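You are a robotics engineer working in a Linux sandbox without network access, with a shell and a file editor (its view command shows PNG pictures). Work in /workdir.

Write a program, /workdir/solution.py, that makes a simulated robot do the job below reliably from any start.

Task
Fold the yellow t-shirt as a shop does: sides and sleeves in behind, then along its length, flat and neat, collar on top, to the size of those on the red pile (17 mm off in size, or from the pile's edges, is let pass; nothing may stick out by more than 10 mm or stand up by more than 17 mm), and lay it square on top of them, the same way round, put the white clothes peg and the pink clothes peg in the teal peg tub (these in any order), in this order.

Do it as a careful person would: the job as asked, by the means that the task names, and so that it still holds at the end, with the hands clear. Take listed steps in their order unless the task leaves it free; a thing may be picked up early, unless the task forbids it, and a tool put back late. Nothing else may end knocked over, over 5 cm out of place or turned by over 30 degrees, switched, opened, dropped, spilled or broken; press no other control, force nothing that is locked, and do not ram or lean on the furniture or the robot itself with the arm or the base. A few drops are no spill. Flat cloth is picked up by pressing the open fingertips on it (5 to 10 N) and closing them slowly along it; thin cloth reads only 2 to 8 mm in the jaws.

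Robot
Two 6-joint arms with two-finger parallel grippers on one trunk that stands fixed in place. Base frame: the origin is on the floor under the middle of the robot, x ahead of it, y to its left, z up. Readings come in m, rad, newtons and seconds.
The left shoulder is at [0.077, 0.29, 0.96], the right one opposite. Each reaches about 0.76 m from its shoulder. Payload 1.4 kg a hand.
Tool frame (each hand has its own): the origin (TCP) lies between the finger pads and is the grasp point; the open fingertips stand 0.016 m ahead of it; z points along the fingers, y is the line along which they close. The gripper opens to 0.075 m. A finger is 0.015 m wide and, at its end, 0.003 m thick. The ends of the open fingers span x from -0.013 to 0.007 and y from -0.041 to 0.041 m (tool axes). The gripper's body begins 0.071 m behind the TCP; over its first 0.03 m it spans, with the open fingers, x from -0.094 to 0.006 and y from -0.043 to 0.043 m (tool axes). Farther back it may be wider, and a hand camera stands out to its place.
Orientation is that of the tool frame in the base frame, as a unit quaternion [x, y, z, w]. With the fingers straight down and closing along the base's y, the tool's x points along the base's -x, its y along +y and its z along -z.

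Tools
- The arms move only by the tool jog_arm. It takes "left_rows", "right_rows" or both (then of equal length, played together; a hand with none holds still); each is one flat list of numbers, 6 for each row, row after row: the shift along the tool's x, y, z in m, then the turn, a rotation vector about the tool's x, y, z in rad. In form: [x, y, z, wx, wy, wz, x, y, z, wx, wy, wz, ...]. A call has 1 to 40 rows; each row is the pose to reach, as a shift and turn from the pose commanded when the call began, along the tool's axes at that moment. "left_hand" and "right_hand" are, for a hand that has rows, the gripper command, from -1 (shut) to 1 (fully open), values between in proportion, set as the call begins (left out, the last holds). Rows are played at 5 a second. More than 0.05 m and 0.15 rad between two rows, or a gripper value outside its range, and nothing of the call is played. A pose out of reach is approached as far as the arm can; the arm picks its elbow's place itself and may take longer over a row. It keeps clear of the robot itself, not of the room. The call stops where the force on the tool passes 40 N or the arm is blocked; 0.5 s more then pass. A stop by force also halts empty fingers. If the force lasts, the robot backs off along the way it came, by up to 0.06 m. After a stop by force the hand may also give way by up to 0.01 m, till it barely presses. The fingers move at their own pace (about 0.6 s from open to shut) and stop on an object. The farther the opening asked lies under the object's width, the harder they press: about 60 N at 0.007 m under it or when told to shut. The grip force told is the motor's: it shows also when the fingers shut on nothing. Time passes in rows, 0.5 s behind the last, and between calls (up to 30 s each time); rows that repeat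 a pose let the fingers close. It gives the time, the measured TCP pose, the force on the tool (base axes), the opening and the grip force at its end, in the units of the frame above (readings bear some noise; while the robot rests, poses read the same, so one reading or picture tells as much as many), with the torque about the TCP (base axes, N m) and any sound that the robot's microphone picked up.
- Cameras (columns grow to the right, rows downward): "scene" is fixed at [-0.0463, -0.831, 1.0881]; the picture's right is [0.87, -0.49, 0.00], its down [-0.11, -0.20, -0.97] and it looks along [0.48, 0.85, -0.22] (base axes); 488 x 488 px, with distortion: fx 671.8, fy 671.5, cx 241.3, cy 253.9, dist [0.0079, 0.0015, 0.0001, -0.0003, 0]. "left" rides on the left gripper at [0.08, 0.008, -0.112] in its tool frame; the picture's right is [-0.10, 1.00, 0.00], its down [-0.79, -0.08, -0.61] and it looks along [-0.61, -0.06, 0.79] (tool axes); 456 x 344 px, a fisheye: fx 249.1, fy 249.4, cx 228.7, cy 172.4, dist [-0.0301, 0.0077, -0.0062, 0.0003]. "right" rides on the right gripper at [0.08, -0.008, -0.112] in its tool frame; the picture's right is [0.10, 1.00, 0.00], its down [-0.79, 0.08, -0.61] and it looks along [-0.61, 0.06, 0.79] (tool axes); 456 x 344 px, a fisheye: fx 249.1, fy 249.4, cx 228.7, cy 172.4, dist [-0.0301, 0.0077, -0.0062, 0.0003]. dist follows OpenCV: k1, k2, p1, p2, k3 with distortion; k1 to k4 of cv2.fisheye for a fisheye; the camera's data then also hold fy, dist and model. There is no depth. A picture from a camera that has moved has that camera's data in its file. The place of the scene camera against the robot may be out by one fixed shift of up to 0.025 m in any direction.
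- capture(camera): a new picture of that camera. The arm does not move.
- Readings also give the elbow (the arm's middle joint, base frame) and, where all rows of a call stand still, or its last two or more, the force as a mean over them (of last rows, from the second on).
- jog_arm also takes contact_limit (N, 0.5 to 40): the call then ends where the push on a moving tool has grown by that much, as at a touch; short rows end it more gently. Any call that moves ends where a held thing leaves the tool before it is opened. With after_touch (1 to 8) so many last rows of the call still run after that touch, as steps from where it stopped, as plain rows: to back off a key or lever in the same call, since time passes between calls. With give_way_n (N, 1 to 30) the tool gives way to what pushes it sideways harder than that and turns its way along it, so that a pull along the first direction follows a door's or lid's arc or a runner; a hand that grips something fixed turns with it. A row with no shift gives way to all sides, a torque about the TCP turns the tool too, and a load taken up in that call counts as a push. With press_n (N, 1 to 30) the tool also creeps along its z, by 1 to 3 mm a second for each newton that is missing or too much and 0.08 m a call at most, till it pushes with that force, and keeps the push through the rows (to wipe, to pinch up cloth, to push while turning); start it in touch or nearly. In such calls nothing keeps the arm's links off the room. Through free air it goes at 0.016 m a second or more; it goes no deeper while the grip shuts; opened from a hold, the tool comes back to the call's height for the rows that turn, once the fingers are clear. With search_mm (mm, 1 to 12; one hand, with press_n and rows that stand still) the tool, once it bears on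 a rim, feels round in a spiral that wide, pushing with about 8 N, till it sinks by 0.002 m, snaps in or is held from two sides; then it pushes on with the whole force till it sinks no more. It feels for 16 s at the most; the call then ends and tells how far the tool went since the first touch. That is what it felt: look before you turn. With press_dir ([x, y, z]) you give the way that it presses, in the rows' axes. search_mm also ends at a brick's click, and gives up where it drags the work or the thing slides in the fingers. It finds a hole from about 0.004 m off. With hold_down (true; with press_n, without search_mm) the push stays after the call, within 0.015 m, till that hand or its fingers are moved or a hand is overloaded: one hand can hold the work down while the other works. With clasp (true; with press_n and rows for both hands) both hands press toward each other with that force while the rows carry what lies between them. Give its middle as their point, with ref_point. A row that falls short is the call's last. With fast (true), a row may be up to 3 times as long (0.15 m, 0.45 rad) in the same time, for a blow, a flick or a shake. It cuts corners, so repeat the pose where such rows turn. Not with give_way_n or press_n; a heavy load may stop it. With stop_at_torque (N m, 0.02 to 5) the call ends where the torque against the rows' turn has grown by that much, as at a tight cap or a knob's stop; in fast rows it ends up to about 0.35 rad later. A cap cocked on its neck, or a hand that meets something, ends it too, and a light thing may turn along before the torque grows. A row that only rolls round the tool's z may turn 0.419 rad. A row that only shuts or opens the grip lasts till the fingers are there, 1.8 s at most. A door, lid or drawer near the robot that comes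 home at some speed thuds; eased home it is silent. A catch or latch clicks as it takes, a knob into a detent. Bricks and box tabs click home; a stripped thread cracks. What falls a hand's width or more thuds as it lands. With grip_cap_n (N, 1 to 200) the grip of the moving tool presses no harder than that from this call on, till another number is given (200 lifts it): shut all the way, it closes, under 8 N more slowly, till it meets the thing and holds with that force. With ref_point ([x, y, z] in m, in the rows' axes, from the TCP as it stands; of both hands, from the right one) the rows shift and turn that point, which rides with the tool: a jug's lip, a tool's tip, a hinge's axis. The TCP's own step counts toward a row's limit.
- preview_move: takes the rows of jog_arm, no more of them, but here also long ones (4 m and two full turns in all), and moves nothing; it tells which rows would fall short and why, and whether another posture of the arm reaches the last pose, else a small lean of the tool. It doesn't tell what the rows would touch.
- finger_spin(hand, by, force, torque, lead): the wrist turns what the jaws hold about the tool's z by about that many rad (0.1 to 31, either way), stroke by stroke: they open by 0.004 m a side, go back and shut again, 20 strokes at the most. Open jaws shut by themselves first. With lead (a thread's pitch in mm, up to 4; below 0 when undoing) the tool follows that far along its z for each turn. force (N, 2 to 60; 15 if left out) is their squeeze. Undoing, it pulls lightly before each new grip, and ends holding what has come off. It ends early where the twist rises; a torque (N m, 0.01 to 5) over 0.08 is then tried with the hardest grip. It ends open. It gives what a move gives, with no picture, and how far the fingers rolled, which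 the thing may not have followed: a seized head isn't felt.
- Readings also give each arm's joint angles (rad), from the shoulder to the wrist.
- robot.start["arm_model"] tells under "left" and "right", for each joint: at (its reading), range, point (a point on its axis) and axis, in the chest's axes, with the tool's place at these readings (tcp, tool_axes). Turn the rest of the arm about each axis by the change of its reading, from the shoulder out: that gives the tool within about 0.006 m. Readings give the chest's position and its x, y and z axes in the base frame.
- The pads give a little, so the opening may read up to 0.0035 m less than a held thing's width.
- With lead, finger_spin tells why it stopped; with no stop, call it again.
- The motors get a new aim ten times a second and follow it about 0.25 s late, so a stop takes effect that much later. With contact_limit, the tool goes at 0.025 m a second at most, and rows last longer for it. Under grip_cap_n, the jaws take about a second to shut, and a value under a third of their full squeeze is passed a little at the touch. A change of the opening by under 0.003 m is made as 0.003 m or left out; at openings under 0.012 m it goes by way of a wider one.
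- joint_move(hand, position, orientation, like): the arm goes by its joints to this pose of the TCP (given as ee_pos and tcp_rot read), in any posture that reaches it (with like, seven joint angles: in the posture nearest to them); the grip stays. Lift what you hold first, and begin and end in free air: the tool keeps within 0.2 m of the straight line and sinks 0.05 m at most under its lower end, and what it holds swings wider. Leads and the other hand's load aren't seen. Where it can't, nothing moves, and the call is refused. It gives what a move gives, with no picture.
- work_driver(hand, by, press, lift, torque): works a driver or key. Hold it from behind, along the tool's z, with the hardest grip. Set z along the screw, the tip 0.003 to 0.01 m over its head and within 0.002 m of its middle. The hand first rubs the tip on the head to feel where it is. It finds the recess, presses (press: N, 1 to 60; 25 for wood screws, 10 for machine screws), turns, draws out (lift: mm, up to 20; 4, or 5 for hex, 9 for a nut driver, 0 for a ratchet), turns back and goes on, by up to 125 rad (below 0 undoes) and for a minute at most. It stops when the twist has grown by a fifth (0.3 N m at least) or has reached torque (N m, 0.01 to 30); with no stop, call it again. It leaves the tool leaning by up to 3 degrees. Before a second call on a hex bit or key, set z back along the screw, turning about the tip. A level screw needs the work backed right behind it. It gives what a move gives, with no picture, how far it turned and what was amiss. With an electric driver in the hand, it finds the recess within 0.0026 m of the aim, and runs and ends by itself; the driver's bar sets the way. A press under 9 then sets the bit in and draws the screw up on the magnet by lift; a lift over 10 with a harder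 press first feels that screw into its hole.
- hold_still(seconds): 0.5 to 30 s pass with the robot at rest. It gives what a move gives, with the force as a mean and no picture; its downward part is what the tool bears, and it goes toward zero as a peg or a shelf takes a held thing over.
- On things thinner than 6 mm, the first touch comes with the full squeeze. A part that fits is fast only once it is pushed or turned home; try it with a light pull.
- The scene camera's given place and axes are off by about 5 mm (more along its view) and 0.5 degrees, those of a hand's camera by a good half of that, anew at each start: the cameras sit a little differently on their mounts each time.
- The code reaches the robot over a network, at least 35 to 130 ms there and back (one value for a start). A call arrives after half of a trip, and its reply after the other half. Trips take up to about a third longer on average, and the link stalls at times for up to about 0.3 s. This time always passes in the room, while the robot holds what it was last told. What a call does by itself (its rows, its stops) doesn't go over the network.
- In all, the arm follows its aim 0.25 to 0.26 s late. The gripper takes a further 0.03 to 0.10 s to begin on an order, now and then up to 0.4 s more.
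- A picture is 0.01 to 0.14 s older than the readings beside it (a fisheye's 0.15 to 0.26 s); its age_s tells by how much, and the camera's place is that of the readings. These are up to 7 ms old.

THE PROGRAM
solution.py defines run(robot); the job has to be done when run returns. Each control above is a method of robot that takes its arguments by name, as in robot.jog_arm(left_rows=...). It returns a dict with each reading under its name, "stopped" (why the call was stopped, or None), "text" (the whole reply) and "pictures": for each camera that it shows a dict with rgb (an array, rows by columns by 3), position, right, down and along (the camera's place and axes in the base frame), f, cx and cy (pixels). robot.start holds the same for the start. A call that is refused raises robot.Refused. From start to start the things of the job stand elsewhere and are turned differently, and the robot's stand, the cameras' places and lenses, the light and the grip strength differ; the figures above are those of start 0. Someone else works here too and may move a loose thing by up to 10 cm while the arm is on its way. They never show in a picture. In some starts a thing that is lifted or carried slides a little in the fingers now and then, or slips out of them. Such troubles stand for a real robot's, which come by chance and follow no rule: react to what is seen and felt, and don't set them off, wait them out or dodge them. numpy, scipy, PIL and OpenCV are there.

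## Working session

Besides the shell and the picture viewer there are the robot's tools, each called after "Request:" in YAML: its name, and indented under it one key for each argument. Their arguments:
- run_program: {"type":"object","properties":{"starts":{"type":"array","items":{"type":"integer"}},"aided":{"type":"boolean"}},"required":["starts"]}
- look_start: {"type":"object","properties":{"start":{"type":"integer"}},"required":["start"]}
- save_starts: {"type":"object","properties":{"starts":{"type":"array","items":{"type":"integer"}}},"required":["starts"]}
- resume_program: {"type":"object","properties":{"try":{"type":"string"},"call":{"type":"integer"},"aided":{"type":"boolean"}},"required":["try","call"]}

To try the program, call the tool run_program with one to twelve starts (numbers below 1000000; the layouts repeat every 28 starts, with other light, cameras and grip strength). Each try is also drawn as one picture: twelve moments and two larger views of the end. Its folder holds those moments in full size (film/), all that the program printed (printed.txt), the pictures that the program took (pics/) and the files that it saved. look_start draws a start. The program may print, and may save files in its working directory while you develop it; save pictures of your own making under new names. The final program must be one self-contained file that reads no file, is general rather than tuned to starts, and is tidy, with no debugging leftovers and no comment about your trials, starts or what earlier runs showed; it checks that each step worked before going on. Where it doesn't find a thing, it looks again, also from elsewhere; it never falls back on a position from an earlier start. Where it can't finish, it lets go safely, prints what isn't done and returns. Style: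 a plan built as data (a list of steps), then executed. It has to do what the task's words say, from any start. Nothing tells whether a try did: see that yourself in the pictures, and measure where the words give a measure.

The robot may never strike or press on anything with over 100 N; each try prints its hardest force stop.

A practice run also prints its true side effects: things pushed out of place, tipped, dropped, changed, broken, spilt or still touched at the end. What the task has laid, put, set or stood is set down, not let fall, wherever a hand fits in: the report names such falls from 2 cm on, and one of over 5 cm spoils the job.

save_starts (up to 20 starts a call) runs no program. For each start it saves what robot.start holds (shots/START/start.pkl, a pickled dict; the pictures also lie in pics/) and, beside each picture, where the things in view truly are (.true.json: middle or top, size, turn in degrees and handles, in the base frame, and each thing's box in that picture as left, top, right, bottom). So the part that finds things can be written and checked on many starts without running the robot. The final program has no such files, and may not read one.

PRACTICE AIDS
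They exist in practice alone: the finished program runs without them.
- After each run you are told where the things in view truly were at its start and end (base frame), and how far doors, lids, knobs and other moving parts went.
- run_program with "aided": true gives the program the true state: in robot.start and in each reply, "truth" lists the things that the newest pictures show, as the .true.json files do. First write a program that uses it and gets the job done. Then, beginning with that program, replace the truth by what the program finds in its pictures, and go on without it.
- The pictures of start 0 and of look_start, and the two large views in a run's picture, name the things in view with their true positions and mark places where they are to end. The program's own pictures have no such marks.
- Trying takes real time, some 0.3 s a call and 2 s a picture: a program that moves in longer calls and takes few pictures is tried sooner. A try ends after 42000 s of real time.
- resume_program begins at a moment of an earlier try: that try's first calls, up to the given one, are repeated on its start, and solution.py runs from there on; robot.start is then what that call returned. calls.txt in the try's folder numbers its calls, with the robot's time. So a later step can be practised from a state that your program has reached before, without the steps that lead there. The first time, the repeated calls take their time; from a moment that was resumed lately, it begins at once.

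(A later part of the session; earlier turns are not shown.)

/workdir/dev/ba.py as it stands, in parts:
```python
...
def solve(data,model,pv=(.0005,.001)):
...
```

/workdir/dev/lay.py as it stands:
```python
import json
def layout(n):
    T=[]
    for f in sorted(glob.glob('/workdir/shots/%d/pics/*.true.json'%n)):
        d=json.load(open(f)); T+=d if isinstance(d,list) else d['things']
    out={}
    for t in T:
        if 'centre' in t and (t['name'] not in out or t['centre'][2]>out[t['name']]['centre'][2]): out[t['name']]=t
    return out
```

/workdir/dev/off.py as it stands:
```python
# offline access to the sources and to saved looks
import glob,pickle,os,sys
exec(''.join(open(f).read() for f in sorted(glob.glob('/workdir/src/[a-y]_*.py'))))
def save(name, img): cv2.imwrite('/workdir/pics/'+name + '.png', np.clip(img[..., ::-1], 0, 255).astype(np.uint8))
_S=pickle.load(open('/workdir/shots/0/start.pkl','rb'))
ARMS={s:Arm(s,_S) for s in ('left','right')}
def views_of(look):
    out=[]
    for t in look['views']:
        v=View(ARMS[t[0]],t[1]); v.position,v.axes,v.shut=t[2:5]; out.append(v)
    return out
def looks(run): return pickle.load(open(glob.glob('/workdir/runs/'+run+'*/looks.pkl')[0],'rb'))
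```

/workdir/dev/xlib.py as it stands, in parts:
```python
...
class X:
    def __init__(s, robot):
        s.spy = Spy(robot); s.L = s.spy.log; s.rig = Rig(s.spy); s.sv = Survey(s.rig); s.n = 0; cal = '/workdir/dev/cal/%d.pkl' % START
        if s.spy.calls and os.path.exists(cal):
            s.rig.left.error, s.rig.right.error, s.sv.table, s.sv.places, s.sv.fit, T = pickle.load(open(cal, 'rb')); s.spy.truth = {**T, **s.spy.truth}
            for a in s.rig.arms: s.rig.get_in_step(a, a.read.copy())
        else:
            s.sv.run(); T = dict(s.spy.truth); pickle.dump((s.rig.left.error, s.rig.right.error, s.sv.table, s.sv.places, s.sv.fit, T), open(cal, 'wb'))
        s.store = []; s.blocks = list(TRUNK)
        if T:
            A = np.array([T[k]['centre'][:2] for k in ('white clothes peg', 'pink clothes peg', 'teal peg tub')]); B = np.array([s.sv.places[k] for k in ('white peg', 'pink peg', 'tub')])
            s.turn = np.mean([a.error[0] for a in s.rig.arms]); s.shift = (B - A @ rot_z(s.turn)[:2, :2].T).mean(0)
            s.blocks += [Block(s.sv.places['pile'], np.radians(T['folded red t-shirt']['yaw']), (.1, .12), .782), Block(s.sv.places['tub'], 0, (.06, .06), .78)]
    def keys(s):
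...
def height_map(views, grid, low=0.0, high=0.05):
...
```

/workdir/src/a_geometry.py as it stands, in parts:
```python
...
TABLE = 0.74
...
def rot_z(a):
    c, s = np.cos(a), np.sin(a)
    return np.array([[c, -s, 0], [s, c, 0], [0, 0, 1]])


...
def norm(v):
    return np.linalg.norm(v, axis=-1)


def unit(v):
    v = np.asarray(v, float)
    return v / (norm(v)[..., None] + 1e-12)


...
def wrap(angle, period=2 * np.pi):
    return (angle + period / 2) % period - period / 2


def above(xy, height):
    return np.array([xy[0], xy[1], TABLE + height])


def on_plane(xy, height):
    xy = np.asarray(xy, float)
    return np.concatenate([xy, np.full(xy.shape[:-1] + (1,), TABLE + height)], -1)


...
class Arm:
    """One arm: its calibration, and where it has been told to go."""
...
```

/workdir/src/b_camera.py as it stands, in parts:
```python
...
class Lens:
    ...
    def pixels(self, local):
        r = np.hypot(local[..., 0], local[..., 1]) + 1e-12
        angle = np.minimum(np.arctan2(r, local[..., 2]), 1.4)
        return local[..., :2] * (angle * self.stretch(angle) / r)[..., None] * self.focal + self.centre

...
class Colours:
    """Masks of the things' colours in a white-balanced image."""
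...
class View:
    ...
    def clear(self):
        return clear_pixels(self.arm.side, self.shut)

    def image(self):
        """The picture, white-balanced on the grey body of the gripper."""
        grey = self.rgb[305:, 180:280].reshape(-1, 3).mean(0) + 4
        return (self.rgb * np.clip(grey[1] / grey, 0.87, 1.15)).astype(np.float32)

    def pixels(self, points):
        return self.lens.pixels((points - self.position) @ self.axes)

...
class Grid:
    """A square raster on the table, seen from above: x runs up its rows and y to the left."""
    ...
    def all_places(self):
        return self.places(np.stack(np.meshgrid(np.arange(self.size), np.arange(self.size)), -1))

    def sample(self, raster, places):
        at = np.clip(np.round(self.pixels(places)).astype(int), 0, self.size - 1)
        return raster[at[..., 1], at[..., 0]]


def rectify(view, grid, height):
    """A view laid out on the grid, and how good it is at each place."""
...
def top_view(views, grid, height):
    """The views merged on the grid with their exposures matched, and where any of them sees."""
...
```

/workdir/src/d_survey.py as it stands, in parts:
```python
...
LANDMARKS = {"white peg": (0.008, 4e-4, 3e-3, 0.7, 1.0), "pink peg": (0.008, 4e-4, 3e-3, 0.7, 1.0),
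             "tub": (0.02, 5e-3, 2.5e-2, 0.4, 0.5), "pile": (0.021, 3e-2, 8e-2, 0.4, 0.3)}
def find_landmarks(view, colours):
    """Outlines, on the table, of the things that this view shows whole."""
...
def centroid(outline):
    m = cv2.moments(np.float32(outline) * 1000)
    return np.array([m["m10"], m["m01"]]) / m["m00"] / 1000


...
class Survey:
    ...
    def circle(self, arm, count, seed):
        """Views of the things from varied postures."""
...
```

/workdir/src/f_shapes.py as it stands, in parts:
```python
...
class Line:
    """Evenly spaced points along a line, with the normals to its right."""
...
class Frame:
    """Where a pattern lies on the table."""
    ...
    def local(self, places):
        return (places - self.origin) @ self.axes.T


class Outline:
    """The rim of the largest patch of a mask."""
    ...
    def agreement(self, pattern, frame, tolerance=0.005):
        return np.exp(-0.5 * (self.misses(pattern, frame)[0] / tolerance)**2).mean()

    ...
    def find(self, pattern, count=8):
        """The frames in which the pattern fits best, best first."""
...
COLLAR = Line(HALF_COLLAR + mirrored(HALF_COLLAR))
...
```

View /workdir/pics/layouts.png

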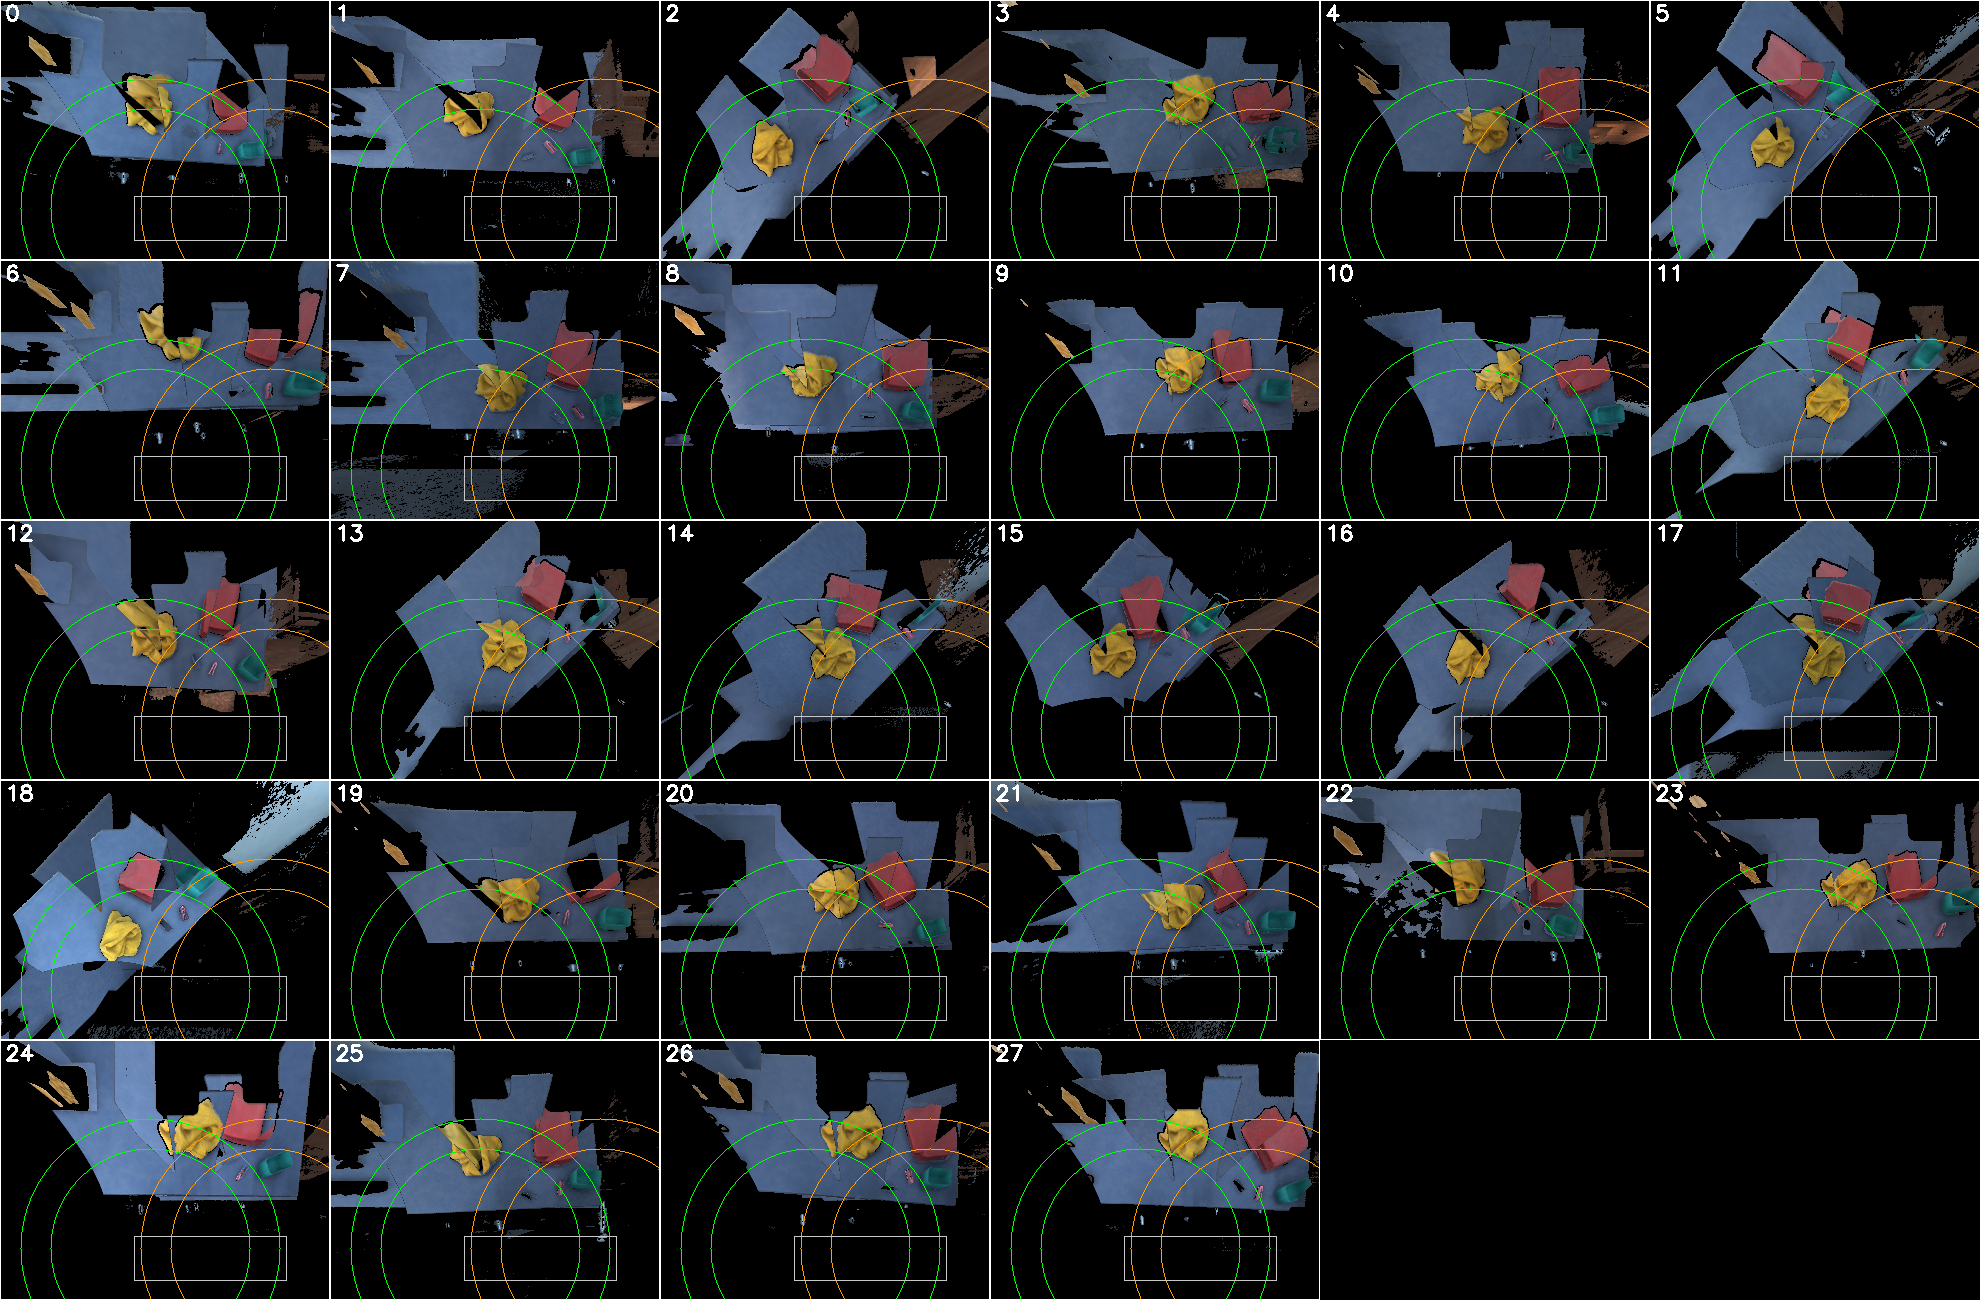

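```bash
cd /workdir && cat >> dev/off.py <<'EOF'
def survey_of(n):
    D=pickle.load(open('/workdir/dev/sv/%d.pkl'%n,'rb'))
    for s,e in zip(('left','right'),D['errors']): ARMS[s]=Arm(s,D['start']); ARMS[s].error=e
    return D
def tile(ims,cols):
    ims=list(ims)
    while len(ims)%cols: ims.append(0*ims[0])
    return np.vstack([np.hstack(ims[i:i+cols]) for i in range(0,len(ims),cols)])
EOF
cat > /tmp/a.py <<'EOF'
exec(open('/workdir/dev/off.py').read())
rows=[]
for n in (2,6,13,19):
    D=survey_of(n); r=[]
    for name,half,h in (('pile',.18,.036),('tub',.09,.04),('white peg',.06,.012),('pink peg',.06,.012)):
        V=views_of(D[name]); g=Grid(D['places'][name],half,half/150.01)
        for v in V[:2 if name=='pile' else 1]:
            im,_=top_view([v],g,h); cv2.circle(im,tuple(g.pixels(v.position).astype(int)),4,(255,255,0),-1); r.append(im)
    rows+=r
save('tmp',tile(rows,5))
EOF
python3 /tmp/a.py; cat dev/x3.py dev/x6.py | cut -c1-260
```

```text
def run(robot):
    x = X(robot); rig = x.rig; l, r = rig.arms
    x.look()
    K = x.keys(); u = unit(K[0, :2] - K[1, :2]); v = unit(K[4, :2] - K[:2, :2].mean(0))
    x.pinch({l: (K[0, :2] - u * .018 + v * .012, u), r: (K[1, :2] + u * .018 + v * .012, u)}, opening=.035)
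    y = .15
    both = lambda X, h, w=.27: {a: x.at(a, (X, y + a.sign * w / 2), h, a.bearing((X, y + a.sign * w / 2)) * .5) for a in rig.arms}
    def go(ps, step): rig.move({a: [p[a] for p in ps] for a in rig.arms}, step)
    go([{a: x.at(a, a.aimed_pose()[0], .12) for a in rig.arms}, both(.48, .3), both(.42, .48, .285)], .07)
    x.spy.capture(camera='scene'); x.L('hang2', x.keys(), l.width, r.width, l.pose()[0], r.pose()[0])
    go([both(.3, .44, .28), both(.26, .40, .28)] + [both(.26 + .39 * t, .36 * (1 - t) + .015, .275) for t in np.linspace(0, 1, 5)], .05)
    x.release(l, r); x.look(); x.look(count=5)
def run(robot):
    x = X(robot); rig = x.rig; l, r = rig.arms
    w = .31; d = unit([-.09, .33]) * w
    H = [(.648, .003, -.003), (.6, 0, .1), (.55, -.03, .33), (.6, .03, .52), (.72, .03, .5), (.72, .03, .44), (.45, .03, .1), (.31, .03, .01)]
    T = [(.345, -.035, -.003), (.35, .02, .1), (.38, .2, .33)] + [(p[0] + d[0], p[1] + d[1], p[2]) for p in H[3:]]
    x.take(x.ways({l: T[:5], r: H[:5]}, .06)); x.spy.capture(camera='scene'); x.L('hang', x.keys())
    x.go(x.ways({l: T[4:], r: H[4:]}, .05)); x.release(l, r); x.look((.46, .22), .27, 4)
```

View /workdir/pics/tmp.png

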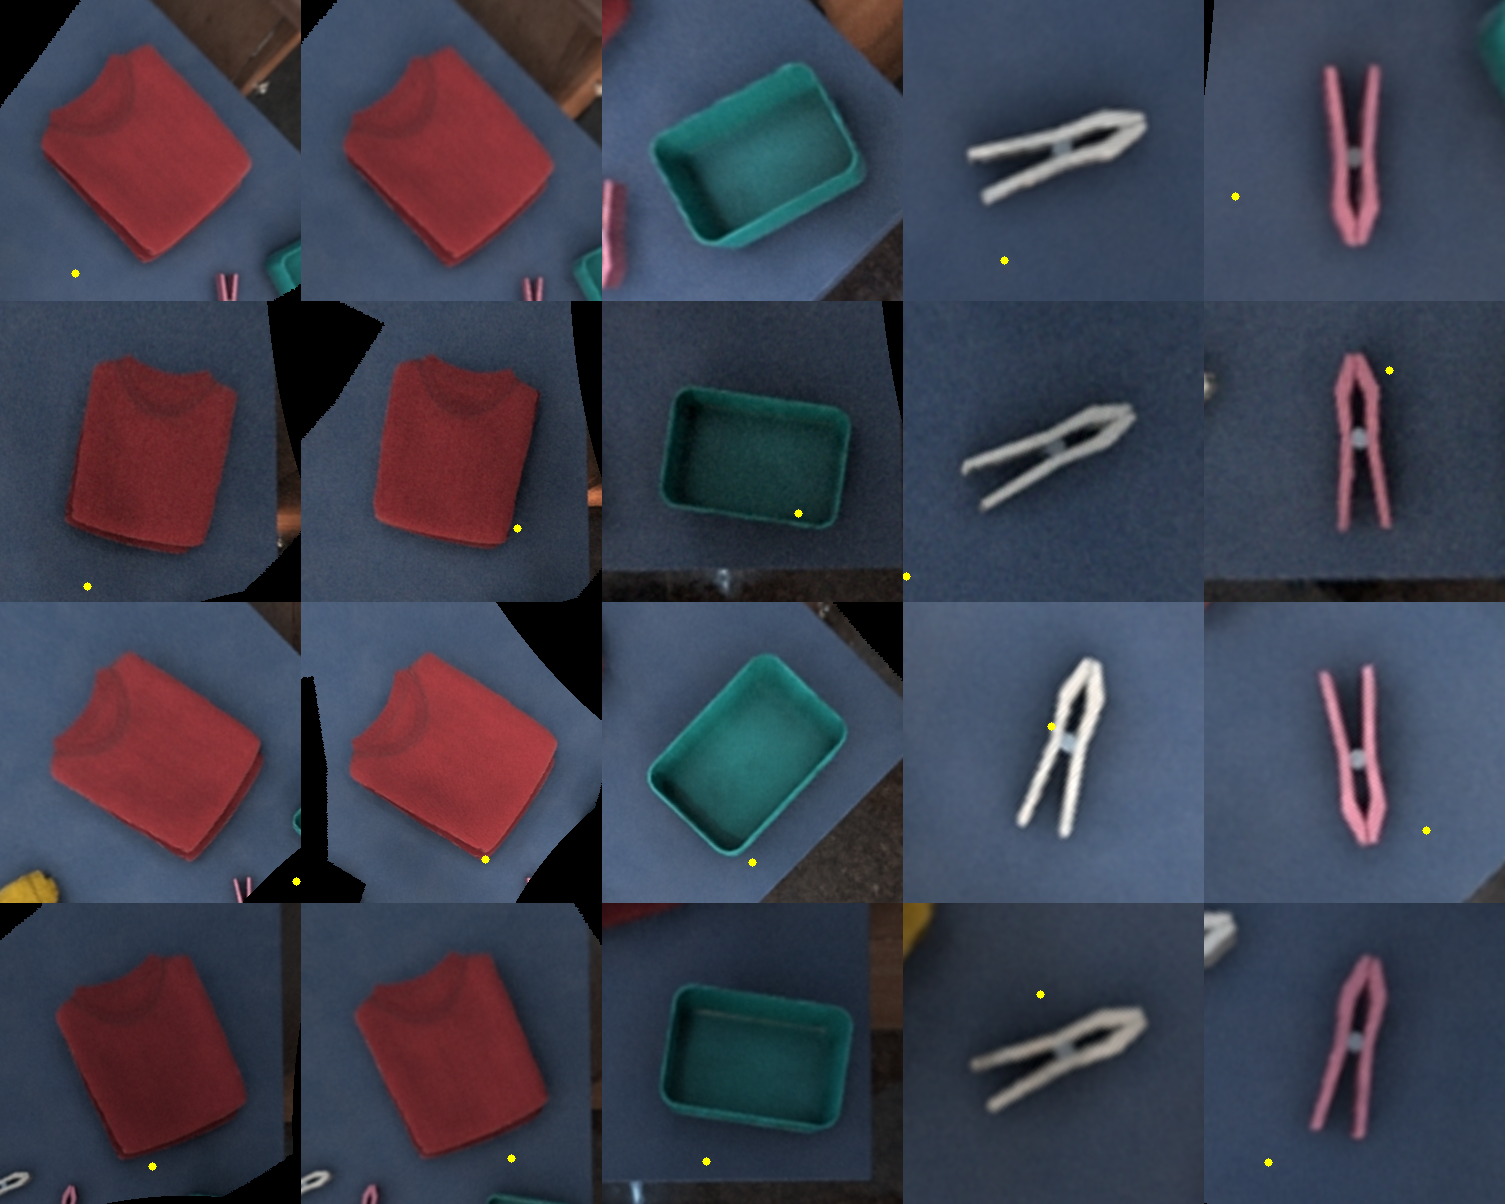

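```bash
cd /workdir && cat > /tmp/a.py <<'EOF'
exec(open('/workdir/dev/off.py').read()); exec(open('/workdir/dev/lay.py').read())
def common(V,g,h,name):
    m=np.ones((g.size,g.size),bool); seen=~m
    for v in V:
        im,q=rectify(v,g,h); m&=Colours(im).things[name]|(q<=0); seen|=q>0
    return m&seen
img=np.zeros((700,700,3),np.uint8); G=Grid((0,0),.14,.0004)
PILE = COLLAR + Line([(-.075,.421),(-.0945,.412),(-.0945,.208),(.0945,.208),(.0945,.412),(.075,.421)])
for n in (2,5,6,11,13,14,15,16,17,18,19,22):
    D=survey_of(n); T=D['truth'] or layout(n)
    A = np.array([T[k]['centre'][:2] for k in ('white clothes peg', 'pink clothes peg', 'teal peg tub')]); B = np.array([D['places'][k] for k in ('white peg', 'pink peg', 'tub')])
    turn = np.mean([e[0] for e in D['errors']]); shift = (B - A @ rot_z(turn)[:2, :2].T).mean(0)
    W=lambda k:(np.array(T[k]['centre'][:2])@rot_z(turn)[:2,:2].T+shift, np.radians(T[k]['yaw'])+turn)
    g=Grid(D['places']['pile'],.2,.001); o=Outline(common(views_of(D['pile']),g,.035,'pile'),g); F=Frame(*W('folded red t-shirt'))
    f=o.find(PILE)[0]; out=[n,(F.local(f(0,.3225))*1000).round(1),round(wrap(f.turn-F.turn),3),round(o.agreement(PILE,f),2)]
    cv2.polylines(img,[G.pixels(Frame(f(0,.3225),f.turn).local(o.points)[:,::-1]*[1,-1]).astype(np.int32)],True,(255,255,255))
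    for name,tn,h in (('tub','teal peg tub',.039),('white peg','white clothes peg',.008),('pink peg','pink clothes peg',.008)):
        g=Grid(D['places'][name],.1,.0007); m=common(views_of(D[name]),g,h,name); o=Outline(ndimage.binary_closing(m,iterations=4),g)
        c,s,a=cv2.minAreaRect(np.float32(o.points*1000)); a=np.radians(a)+(s[0]<s[1])*np.pi/2; F=Frame(*W(tn))
        if 'peg' in name:
            M=cv2.moments(cv2.convexHull(np.float32(o.points*1000))); a=.5*np.arctan2(2*M['mu11'],M['mu20']-M['mu02']); c=np.array([M['m10'],M['m01']])/M['m00']
        out+=['|',(F.local(np.array(c)/1000)*1000).round(1),np.sort(s).round(),round(wrap(a-F.turn,np.pi),2)]
    print(*out)
for p in PILE.points: cv2.circle(img,tuple(G.pixels((p-[0,.3225])[::-1]).astype(int)),2,(255,0,0),-1)
save('tmp',img)
EOF
python3 /tmp/a.py
```

```text
2 [-5.6 -4.6] 0.0 0.73 | [ 3.1 -2.9] [ 76. 109.] 0.01 | [-4.2 -0.8] [21. 69.] 0.01 | [-84.8 -70.4] [44. 61.] -1.14
5 [-7.9 -2.6] 0.011 0.73 | [-0.4 -0.1] [ 78. 109.] -0.0 | [5.8 1.3] [18. 66.] -0.15 | [0.2 1.3] [24. 72.] -0.02
6 [ -5.2 -15.3] -0.03 0.44 | [2.6 0.5] [ 74. 106.] -0.0 | [-2.5  1.3] [20. 67.] -0.01 | [-1.3 -0.9] [21. 68.] -0.01
11 [-5.5  7.6] 0.034 0.51 | [2.4 0.5] [ 75. 109.] 0.01 | [-1.4  0.9] [20. 69.] 0.02 | [-1.9  0.6] [22. 72.] 0.01
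13 [ 5.3 -8.8] 0.014 0.54 | [ 0.5 -1.7] [ 74. 110.] 0.01 | [12.5 -2.1] [14. 48.] 0.05 | [-1.7  0.9] [23. 70.] 0.01
14 [-5.7 -5.8] -0.004 0.63 | [ 2.3 -1.4] [ 77. 111.] -0.01 | [-3.  -0.2] [20. 69.] -0.0 | [-1.7  0.6] [20. 70.] -0.0
15 [-9.8 -4.8] -0.034 0.61 | [-0.9  0.3] [ 76. 104.] -0.02 | [6.2 4.2] [15. 67.] -0.09 | [-2.   0.8] [21. 69.] -0.01
16 [-7.9 -4.2] -0.005 0.69 | [ 2.7 -8. ] [ 68. 105.] -0.02 | [2.6 0.3] [14. 67.] 0.12 | [-3.2 -0.1] [20. 67.] -0.01
17 [-6.2 -8.2] 0.002 0.67 | [ 1.1 -2.3] [ 77. 112.] -0.01 | [-2.1 -1. ] [21. 70.] -0.01 | [ 0.6 -1.3] [23. 73.] -0.0
18 [-1.4 -8.3] 0.045 0.53 | [-0.8 -4.9] [ 75. 110.] -0.0 | [-0.9 -1.7] [21. 69.] 0.01 | [-2.6 -1. ] [23. 69.] 0.01
19 [-3.2 -7. ] -0.022 0.6 | [2.6 1.9] [ 75. 111.] -0.01 | [0.1 0. ] [20. 69.] 0.02 | [-1.5 -1.4] [23. 71.] -0.0
22 [-7.  -1.6] -0.026 0.53 | [1.4 0.3] [ 76. 111.] 0.01 | [0.  1.7] [22. 69.] -0.02 | [  1.2 -96.8] [31. 92.] -0.54
```

View /workdir/pics/tmp.png

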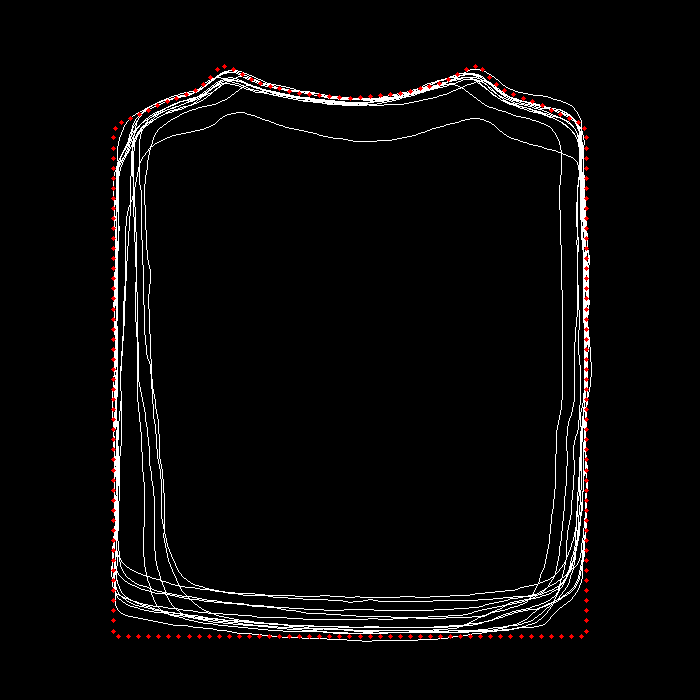

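```bash
cd /workdir && cat > /tmp/b.py <<'EOF'
exec(open('/workdir/dev/off.py').read()); exec(open('/workdir/dev/lay.py').read())
for n in range(28):
    T=layout(n); p=T['folded red t-shirt']; s=''
    if os.path.exists('dev/sv/%d.pkl'%n): t=survey_of(n)['truth'].get('folded red t-shirt',{}); s=t.get('centre')
    print(n,p['size'],p['centre'],s)
EOF
python3 /tmp/b.py
```

```text
0 [0.189, 0.229, 0.021] [0.592, -0.113, 0.771] 
1 [0.189, 0.229, 0.021] [0.611, -0.092, 0.771] Traceback (most recent call last):
  File "/tmp/b.py", line 3, in <module>
    T=layout(n); p=T['folded red t-shirt']; s=''
                   ~^^^^^^^^^^^^^^^^^^^^^^
KeyError: 'folded red t-shirt'
```

```bash
cd /workdir && cat > /tmp/b.py <<'EOF'
exec(open('/workdir/dev/off.py').read()); exec(open('/workdir/dev/lay.py').read())
for n in range(28):
    T=layout(n); p=T.get('folded red t-shirt',{}); s=''
    if os.path.exists('dev/sv/%d.pkl'%n): t=survey_of(n)['truth'].get('folded red t-shirt',{}); s=t.get('centre'),t.get('size')
    print(n,p.get('size'),p.get('centre'),s)
EOF
python3 /tmp/b.py
```

```text
0 [0.189, 0.229, 0.021] [0.592, -0.113, 0.771] 
1 [0.189, 0.229, 0.021] [0.611, -0.092, 0.771] 
2 None None ([0.707, 0.22, 0.771], [0.189, 0.229, 0.021])
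3 [0.189, 0.229, 0.021] [0.599, -0.29, 0.771] 
4 [0.189, 0.229, 0.021] [0.607, -0.126, 0.771] 
5 None None ([0.712, 0.317, 0.771], [0.189, 0.229, 0.021])
6 [0.189, 0.229, 0.021] [0.695, -0.279, 0.771] ([0.695, -0.279, 0.771], [0.189, 0.229, 0.021])
7 [0.189, 0.229, 0.021] [0.583, -0.134, 0.771] 
8 [0.189, 0.229, 0.021] [0.567, -0.151, 0.771] 
9 [0.189, 0.229, 0.021] [0.614, -0.169, 0.771] 
10 [0.189, 0.229, 0.021] [0.52, -0.238, 0.771] 
11 [0.189, 0.229, 0.021] [0.669, 0.063, 0.771] ([0.669, 0.063, 0.771], [0.189, 0.229, 0.021])
12 [0.189, 0.229, 0.021] [0.626, -0.048, 0.771] 
13 None None ([0.725, -0.016, 0.771], [0.189, 0.229, 0.021])
14 [0.189, 0.229, 0.021] [0.628, 0.047, 0.771] ([0.628, 0.047, 0.771], [0.189, 0.229, 0.021])
15 [0.189, 0.229, 0.021] [0.621, 0.283, 0.771] ([0.621, 0.283, 0.771], [0.189, 0.229, 0.021])
16 None None ([0.732, 0.037, 0.771], [0.189, 0.229, 0.021])
17 [0.189, 0.229, 0.021] [0.666, 0.056, 0.771] ([0.666, 0.056, 0.771], [0.189, 0.229, 0.021])
18 [0.189, 0.229, 0.021] [0.627, 0.361, 0.771] ([0.627, 0.361, 0.771], [0.189, 0.229, 0.021])
19 None None ([0.614, -0.225, 0.771], [0.189, 0.229, 0.021])
20 [0.189, 0.229, 0.021] [0.58, -0.114, 0.771] 
21 [0.189, 0.229, 0.021] [0.566, -0.133, 0.771] 
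22 None None ([0.609, -0.103, 0.771], [0.189, 0.229, 0.021])
23 [0.189, 0.229, 0.021] [0.618, -0.213, 0.771] 
24 [0.189, 0.229, 0.021] [0.678, -0.182, 0.771] 
25 [0.189, 0.229, 0.021] [0.592, -0.079, 0.771] 
26 [0.189, 0.229, 0.021] [0.644, -0.289, 0.771] 
27 [0.189, 0.229, 0.021] [0.577, -0.311, 0.771] 
```

```bash
cd /workdir && cat > /tmp/c.py <<'EOF'
exec(open('/workdir/dev/off.py').read())
ims=[]
for n in (6,11,13,22):
    D=survey_of(n); T=D['truth']
    A = np.array([T[k]['centre'][:2] for k in ('white clothes peg', 'pink clothes peg', 'teal peg tub')]); B = np.array([D['places'][k] for k in ('white peg', 'pink peg', 'tub')])
    turn = np.mean([e[0] for e in D['errors']]); shift = (B - A @ rot_z(turn)[:2, :2].T).mean(0)
    k='folded red t-shirt'; F=Frame(np.array(T[k]['centre'][:2])@rot_z(turn)[:2,:2].T+shift, np.radians(T[k]['yaw'])+turn)
    g=Grid(D['places']['pile'],.17,.001)
    for v in views_of(D['pile']):
        im,q=rectify(v,g,.031); m=Colours(im).things['pile']; im=np.ascontiguousarray(im*1.5)
        cv2.drawContours(im,cv2.findContours(m.astype(np.uint8),0,1)[0],-1,(255,255,0))
        cv2.polylines(im,[g.pixels(F(np.array([[-1,-1],[1,-1],[1,1],[-1,1]])*[.0945,.1145])).astype(np.int32)],True,(0,255,0))
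        cv2.putText(im,str((v.position-above(F.origin,0)).round(2)),(5,15),0,.5,(255,255,255)); ims.append(im)
save('tmp',tile(ims,6))
EOF
python3 /tmp/c.py
```

```text
(no output)
```

View /workdir/pics/tmp.png

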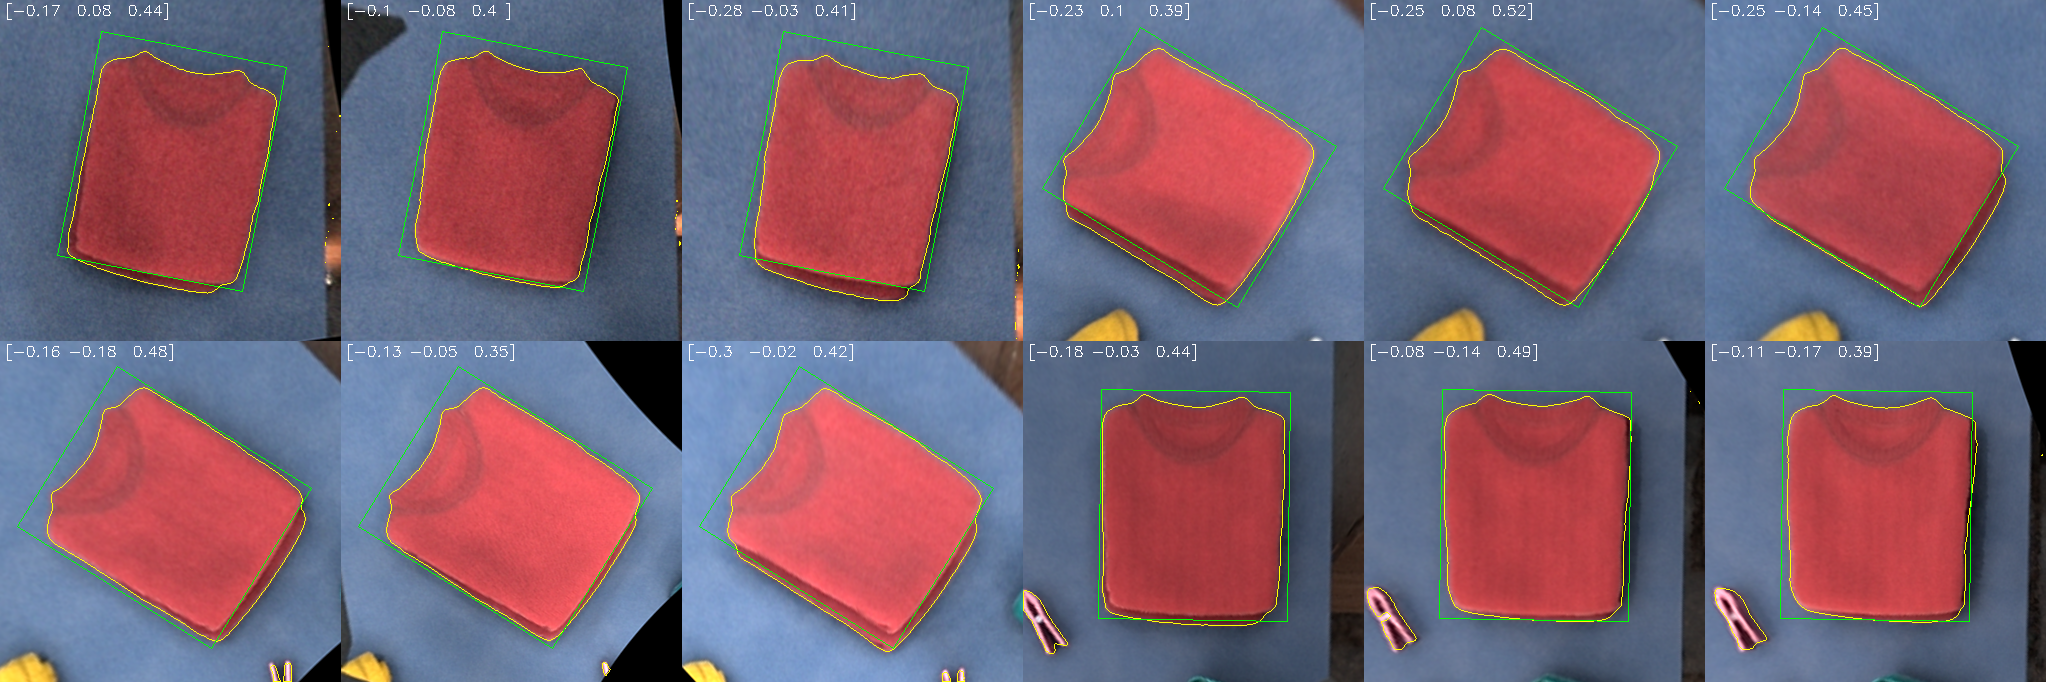

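```bash
cd /workdir && grep ' look ' runs/023*/log.txt | tail -1; grep ' look ' runs/026*/log.txt | tail -1; grep ' look ' runs/022*/log.txt | tail -1; tail -1 runs/023*/log.txt; tail -1 runs/022*/log.txt
cat > /tmp/c.py <<'EOF'
exec(open('/workdir/dev/off.py').read()); exec(open('/workdir/dev/xlib.py').read())
ims=[]
for n in (6,19,22,17):
    D=survey_of(n); T=D['truth']
    A = np.array([T[k]['centre'][:2] for k in ('white clothes peg', 'pink clothes peg', 'teal peg tub')]); B = np.array([D['places'][k] for k in ('white peg', 'pink peg', 'tub')])
    turn = np.mean([e[0] for e in D['errors']]); shift = (B - A @ rot_z(turn)[:2, :2].T).mean(0)
    k='folded red t-shirt'; F=Frame(np.array(T[k]['centre'][:2])@rot_z(turn)[:2,:2].T+shift, np.radians(T[k]['yaw'])+turn)
    g=Grid(D['places']['pile'],.17,.001); V=views_of(D['pile'])+views_of(D)
    P=on_plane(Grid(F.origin,.13,.04).all_places().reshape(-1,2),.02)
    def ok(v):
        a=np.clip(v.pixels(P),0,[455,343]).astype(int); return v.clear()[a[:,1],a[:,0]].all()
    V=sorted(filter(ok,V),key=lambda v:norm(v.position[:2]-F.origin))[:10]
    h,sc=height_map(V,g,0,.055); im=np.ascontiguousarray(cv2.applyColorMap(np.clip(h/.05*255,0,255).astype(np.uint8),cv2.COLORMAP_JET)[...,::-1])
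    im[-12:] = cv2.applyColorMap(np.linspace(0, 255, g.size).astype(np.uint8)[None], cv2.COLORMAP_JET)[..., ::-1]
    cv2.polylines(im,[g.pixels(F(np.array([[-1,-1],[1,-1],[1,1],[-1,1]])*[.0945,.1145])).astype(np.int32)],True,(255,255,255)); ims.append(im)
    print(n,len(V),[round(float(np.median(g.sample(h,F(np.c_[np.linspace(-.06,.06,20),[y]*20])))),3) for y in (-.14,-.1,-.07,-.03,0,.04,.07,.09,.14)])
save('tmp',tile(ims,4))
EOF
python3 /tmp/c.py
```

```text
[315|529|c42] look 3 0.28 0.834 [[0.593, -0.162, 0.049], [0.622, -0.266, 0.051], [0.524, -0.269, 0.061], [0.551, -0.237, 0.048], [0.618, -0.218, 0.049], [0.522, -0.237, 0.055]]
[272|535|c45] look 6 0.31 0.826 [[0.553, -0.148, 0.043], [0.389, -0.195, 0.002], [0.504, -0.292, 0.043], [0.494, -0.208, 0.042], [0.605, -0.226, 0.043], [0.483, -0.23, 0.052]]
[140|465|c32] look 2 0.29 0.783 [[0.28, 0.313, 0.006], [0.373, 0.326, 0.01], [0.357, 0.228, 0.018], [0.337, 0.25, 0.005], [0.337, 0.333, 0.007], [0.327, 0.228, 0.013]]
[315|529|c42] {'name': 'yellow t-shirt', 'centre': [0.514, -0.253, 0.795], 'corners': [[0.465, -0.378, 0.786], [0.631, -0.308, 0.816], [0.567, -0.121, 0.783], [0.392, -0.189, 0.803]], 'top_z': 0.834, 'own_corners': [[0.587, -0.18, 0.789], [0.613, -0.285, 0.791], [0.515, -0.285, 0.801], [0.543, -0.254, 0.788]], 'lies_open': 0.28, 'neck': [0.61, -0.237, 0.789]}
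[140|465|c32] {'name': 'yellow t-shirt', 'centre': [0.332, 0.218, 0.753], 'corners': [[0.429, 0.119, 0.745], [0.423, 0.316, 0.742], [0.23, 0.309, 0.751], [0.229, 0.125, 0.764]], 'top_z': 0.783, 'own_corners': [[0.287, 0.304, 0.746], [0.381, 0.314, 0.75], [0.362, 0.217, 0.758], [0.343, 0.239, 0.745]], 'lies_open': 0.29, 'neck': [0.345, 0.322, 0.747]}
6 10 [0.006, 0.026, 0.027, 0.023, 0.047, 0.029, 0.031, 0.02, 0.004]
19 10 [0.0, 0.03, 0.029, 0.03, 0.036, 0.032, 0.027, 0.026, -0.002]
22 10 [-0.001, 0.026, 0.03, 0.03, 0.032, 0.032, 0.028, 0.026, 0.014]
17 10 [0.01, 0.028, 0.037, 0.032, 0.038, 0.034, 0.027, 0.028, 0.021]
```

View /workdir/pics/tmp.png

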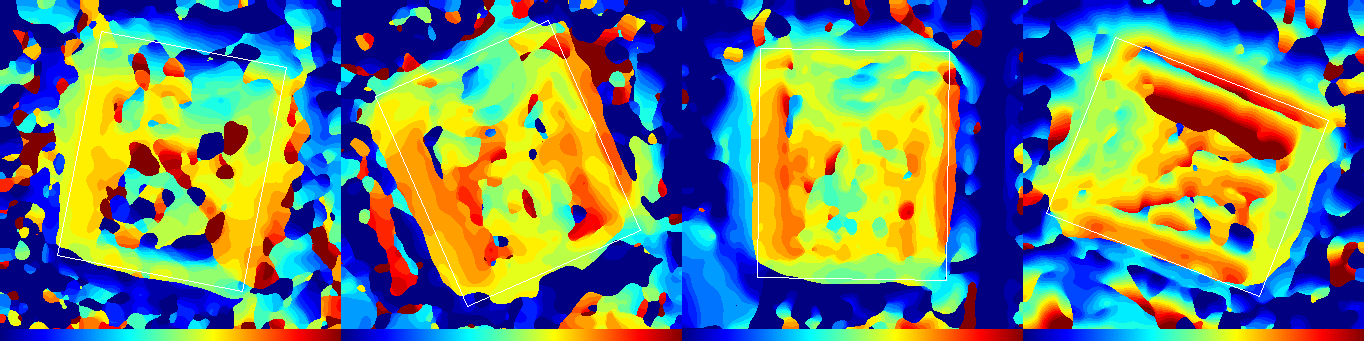

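```bash
cd /workdir && cat > /tmp/d.py <<'EOF'
exec(open('/workdir/dev/off.py').read())
def collar_rays(v,c):
    g=Grid(c,.19,.0015); im,q=rectify(v,g,.027); m=ndimage.binary_opening(Colours(im).things['pile']&(q>0),iterations=2)
    if m.sum()<2000: return
    o=Outline(m,g); f=o.find(COLLAR,3)[0]
    if o.agreement(COLLAR,f,.003)<.8: return
    return unit(on_plane(f([(-.051,.43),(.051,.43)]),.027)-v.position)
def tri(P,R):
    M=np.eye(3)-R[:,:,None]*R[:,None]; x=np.linalg.solve(M.sum(0),np.einsum('nij,nj->i',M,P)); return x,np.median(norm(np.einsum('nij,nj->ni',M,x-P)))
for n in (2,5,6,11,13,14,15,16,17,18,19,22):
    D=survey_of(n); T=D['truth']
    A = np.array([T[k]['centre'][:2] for k in ('white clothes peg', 'pink clothes peg', 'teal peg tub')]); B = np.array([D['places'][k] for k in ('white peg', 'pink peg', 'tub')])
    turn = np.mean([e[0] for e in D['errors']]); shift = (B - A @ rot_z(turn)[:2, :2].T).mean(0)
    k='folded red t-shirt'; F=Frame(np.array(T[k]['centre'][:2])@rot_z(turn)[:2,:2].T+shift, np.radians(T[k]['yaw'])+turn)
    F0=Frame(T[k]['centre'][:2],np.radians(T[k]['yaw']))
    out=[n,round(turn,3),((B-A)*1000).round().astype(int).tolist()]
    for s in ARMS:
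        V=[(v.position,collar_rays(v,D['places']['pile'])) for v in views_of(D)+views_of(D['pile']) if v.arm.side==s]; V=[x for x in V if x[1] is not None]
        if len(V)<3: continue
        x,r=tri(np.array([a for a,b in V]),unit(np.array([b.mean(0) for a,b in V]))); out+=[s[0],len(V),(F0.local(x[:2])*1000).round(),round((x[2]-TABLE)*1000),round(r*1000,1)]
    print(*out)
EOF
python3 /tmp/d.py
```

```text
2 0.001 [[-8, 8], [-5, 3], [-5, 2]] l 7 [-12. 104.] 26 1.3
5 -0.026 [[-10, -6], [-12, -9], [-8, -11]] l 9 [ 1. 93.] 25 1.2
6 0.018 [[-15, 5], [-14, 3], [-8, 1]] r 5 [-7. 89.] 25 0.6
11 -0.005 [[-10, 0], [-12, -3], [-7, -3]] l 5 [ -8. 103.] 22 1.0 r 3 [ -9. 100.] 28 0.4
13 -0.002 [[-5, -4], [-1, -6], [-1, -9]] l 4 [ 1. 98.] 24 0.9 r 8 [  1. 102.] 21 1.6
14 0.014 [[0, 0], [-2, -4], [5, -3]] l 6 [ -5. 108.] 23 1.1 r 5 [ -3. 104.] 27 1.3
15 0.013 [[-12, 4], [-13, 4], [-7, 6]] l 9 [-15.  99.] 24 1.8 r 3 [-14.  96.] 26 1.6
16 0.019 [[-1, 10], [0, 6], [6, 9]] l 5 [-14. 116.] 24 2.2
17 -0.007 [[9, -3], [5, -5], [5, -8]] l 9 [  5. 103.] 27 1.8 r 5 [  5. 101.] 31 2.2
18 -0.025 [[8, -4], [4, -6], [8, -9]] l 9 [ 14. 105.] 22 1.8
19 0.011 [[2, 9], [1, 7], [7, 9]] l 3 [-13. 115.] 26 0.4 r 9 [-11. 115.] 24 1.4
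22 -0.014 [[-2, -6], [-2, -10], [-2, -10]] l 4 [ 12. 107.] 22 1.2 r 13 [ 11. 107.] 19 1.9
```

```bash
cd /workdir && cat > /tmp/e.py <<'EOF'
exec(open('/tmp/d.py').read().split('for n in')[0])
def box_of(o,a):
    N=np.arctan2(*o.normals.T[::-1]); P=o.points
    for _ in range(4):
        d=wrap(N-a,np.pi/2); Q=Frame(o.centre,a).local(P); a+=np.mean(d[(abs(d)<.2)&(Q[:,1]<.07)])
    f=Frame(o.centre,a); Q=f.local(P); m=abs(Q[:,1])<.06
    return f,np.median(Q[m&(Q[:,0]<0),0]),np.median(Q[m&(Q[:,0]>0),0]),np.median(Q[(abs(Q[:,0])<.05)&(Q[:,1]<0),1])
for n in (2,5,6,11,13,14,15,16,17,18,19,22):
    D=survey_of(n); T=D['truth']; V=views_of(D); M=[find_landmarks(v,Colours(v.image())) for v in V]; out=[n]; X={}
    for name in LANDMARKS:
        R=[(v.position,unit(above(centroid(m[name]),LANDMARKS[name][0])-v.position)) for v,m in zip(V,M) if name in m and norm(centroid(m[name])-D['places'][name])<.03]
        x,r=tri(np.array([a for a,b in R]),np.array([b for a,b in R])); out+=[round((x[2]-TABLE)*1000)]; X[name]=x[:2]
    A = np.array([T[k]['centre'][:2] for k in ('white clothes peg', 'pink clothes peg', 'teal peg tub')]); B = np.array([X[k] for k in ('white peg', 'pink peg', 'tub')])
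    turn = np.mean([e[0] for e in D['errors']]); d=B - A @ rot_z(turn)[:2, :2].T; shift = d.mean(0); out+=[((d-shift)*1000).round().astype(int).tolist()]
    k='folded red t-shirt'; F=Frame(np.array(T[k]['centre'][:2])@rot_z(turn)[:2,:2].T+shift, np.radians(T[k]['yaw'])+turn)
    g=Grid(D['places']['pile'],.19,.001); m=True
    for v in views_of(D['pile']): im,q=rectify(v,g,.025); m=m&(Colours(im).things['pile']|(q<=0))
    o=Outline(m,g); c=o.find(COLLAR)[0]; f,lo,hi,y0=box_of(o,c.turn); t=f.local(c(0,.437))
    out+=['size',round((hi-lo)*1000),round((t[1]-y0)*1000),'turn',round(wrap(f.turn-F.turn),3),round(wrap(c.turn-F.turn),3),(F.local(f((lo+hi)/2,(y0+t[1])/2))*1000).round(),(F.local(f(t[0],t[1]-.1145))*1000).round()]
    print(*out)
EOF
python3 /tmp/e.py
```

```text
2 11 7 24 22 [[-2, 3], [2, -1], [0, -1]] size 191 228 turn -0.021 0.01 [-1. -2.] [-4. -2.]
5 12 7 21 19 [[-2, 0], [-1, 0], [4, 0]] size 191 229 turn -0.013 0.011 [-3.  1.] [-6.  1.]
6 11 6 22 20 [[-1, 3], [0, -1], [1, -2]] size 178 225 turn -0.022 -0.009 [ 0. -4.] [-4. -6.]
11 12 7 24 20 [[-1, 1], [-1, -1], [2, 0]] size 190 223 turn -0.001 0.005 [0. 2.] [-2. -1.]
13 12 7 24 21 [[-3, 1], [3, 0], [0, -1]] size 184 231 turn -0.023 -0.013 [ 4. -5.] [-0. -4.]
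14 12 8 23 19 [[0, 3], [-1, -2], [1, -2]] size 191 223 turn -0.009 -0.011 [-0.  4.] [-1.  1.]
15 11 8 23 21 [[0, 0], [-1, -1], [2, 0]] size 182 229 turn -0.028 -0.01 [-4. -2.] [-8. -2.]
16 11 8 24 24 [[-1, 2], [0, -1], [1, -1]] size 193 228 turn -0.019 0.006 [-0.  1.] [-2.  0.]
17 11 8 22 20 [[1, 1], [0, 0], [-1, -2]] size 192 227 turn -0.018 0.003 [-0. -0.] [-3. -1.]
18 14 8 22 20 [[-1, -1], [-1, 0], [2, 0]] size 184 225 turn -0.008 0.007 [ 0. -1.] [-3. -2.]
19 13 8 24 23 [[-1, 1], [-1, -1], [2, 0]] size 181 230 turn -0.017 -0.001 [ 1. -3.] [-1. -3.]
22 10 7 24 23 [[-1, 2], [0, 0], [1, -2]] size 183 230 turn -0.019 -0.015 [-2.  1.] [-2.  1.]
```

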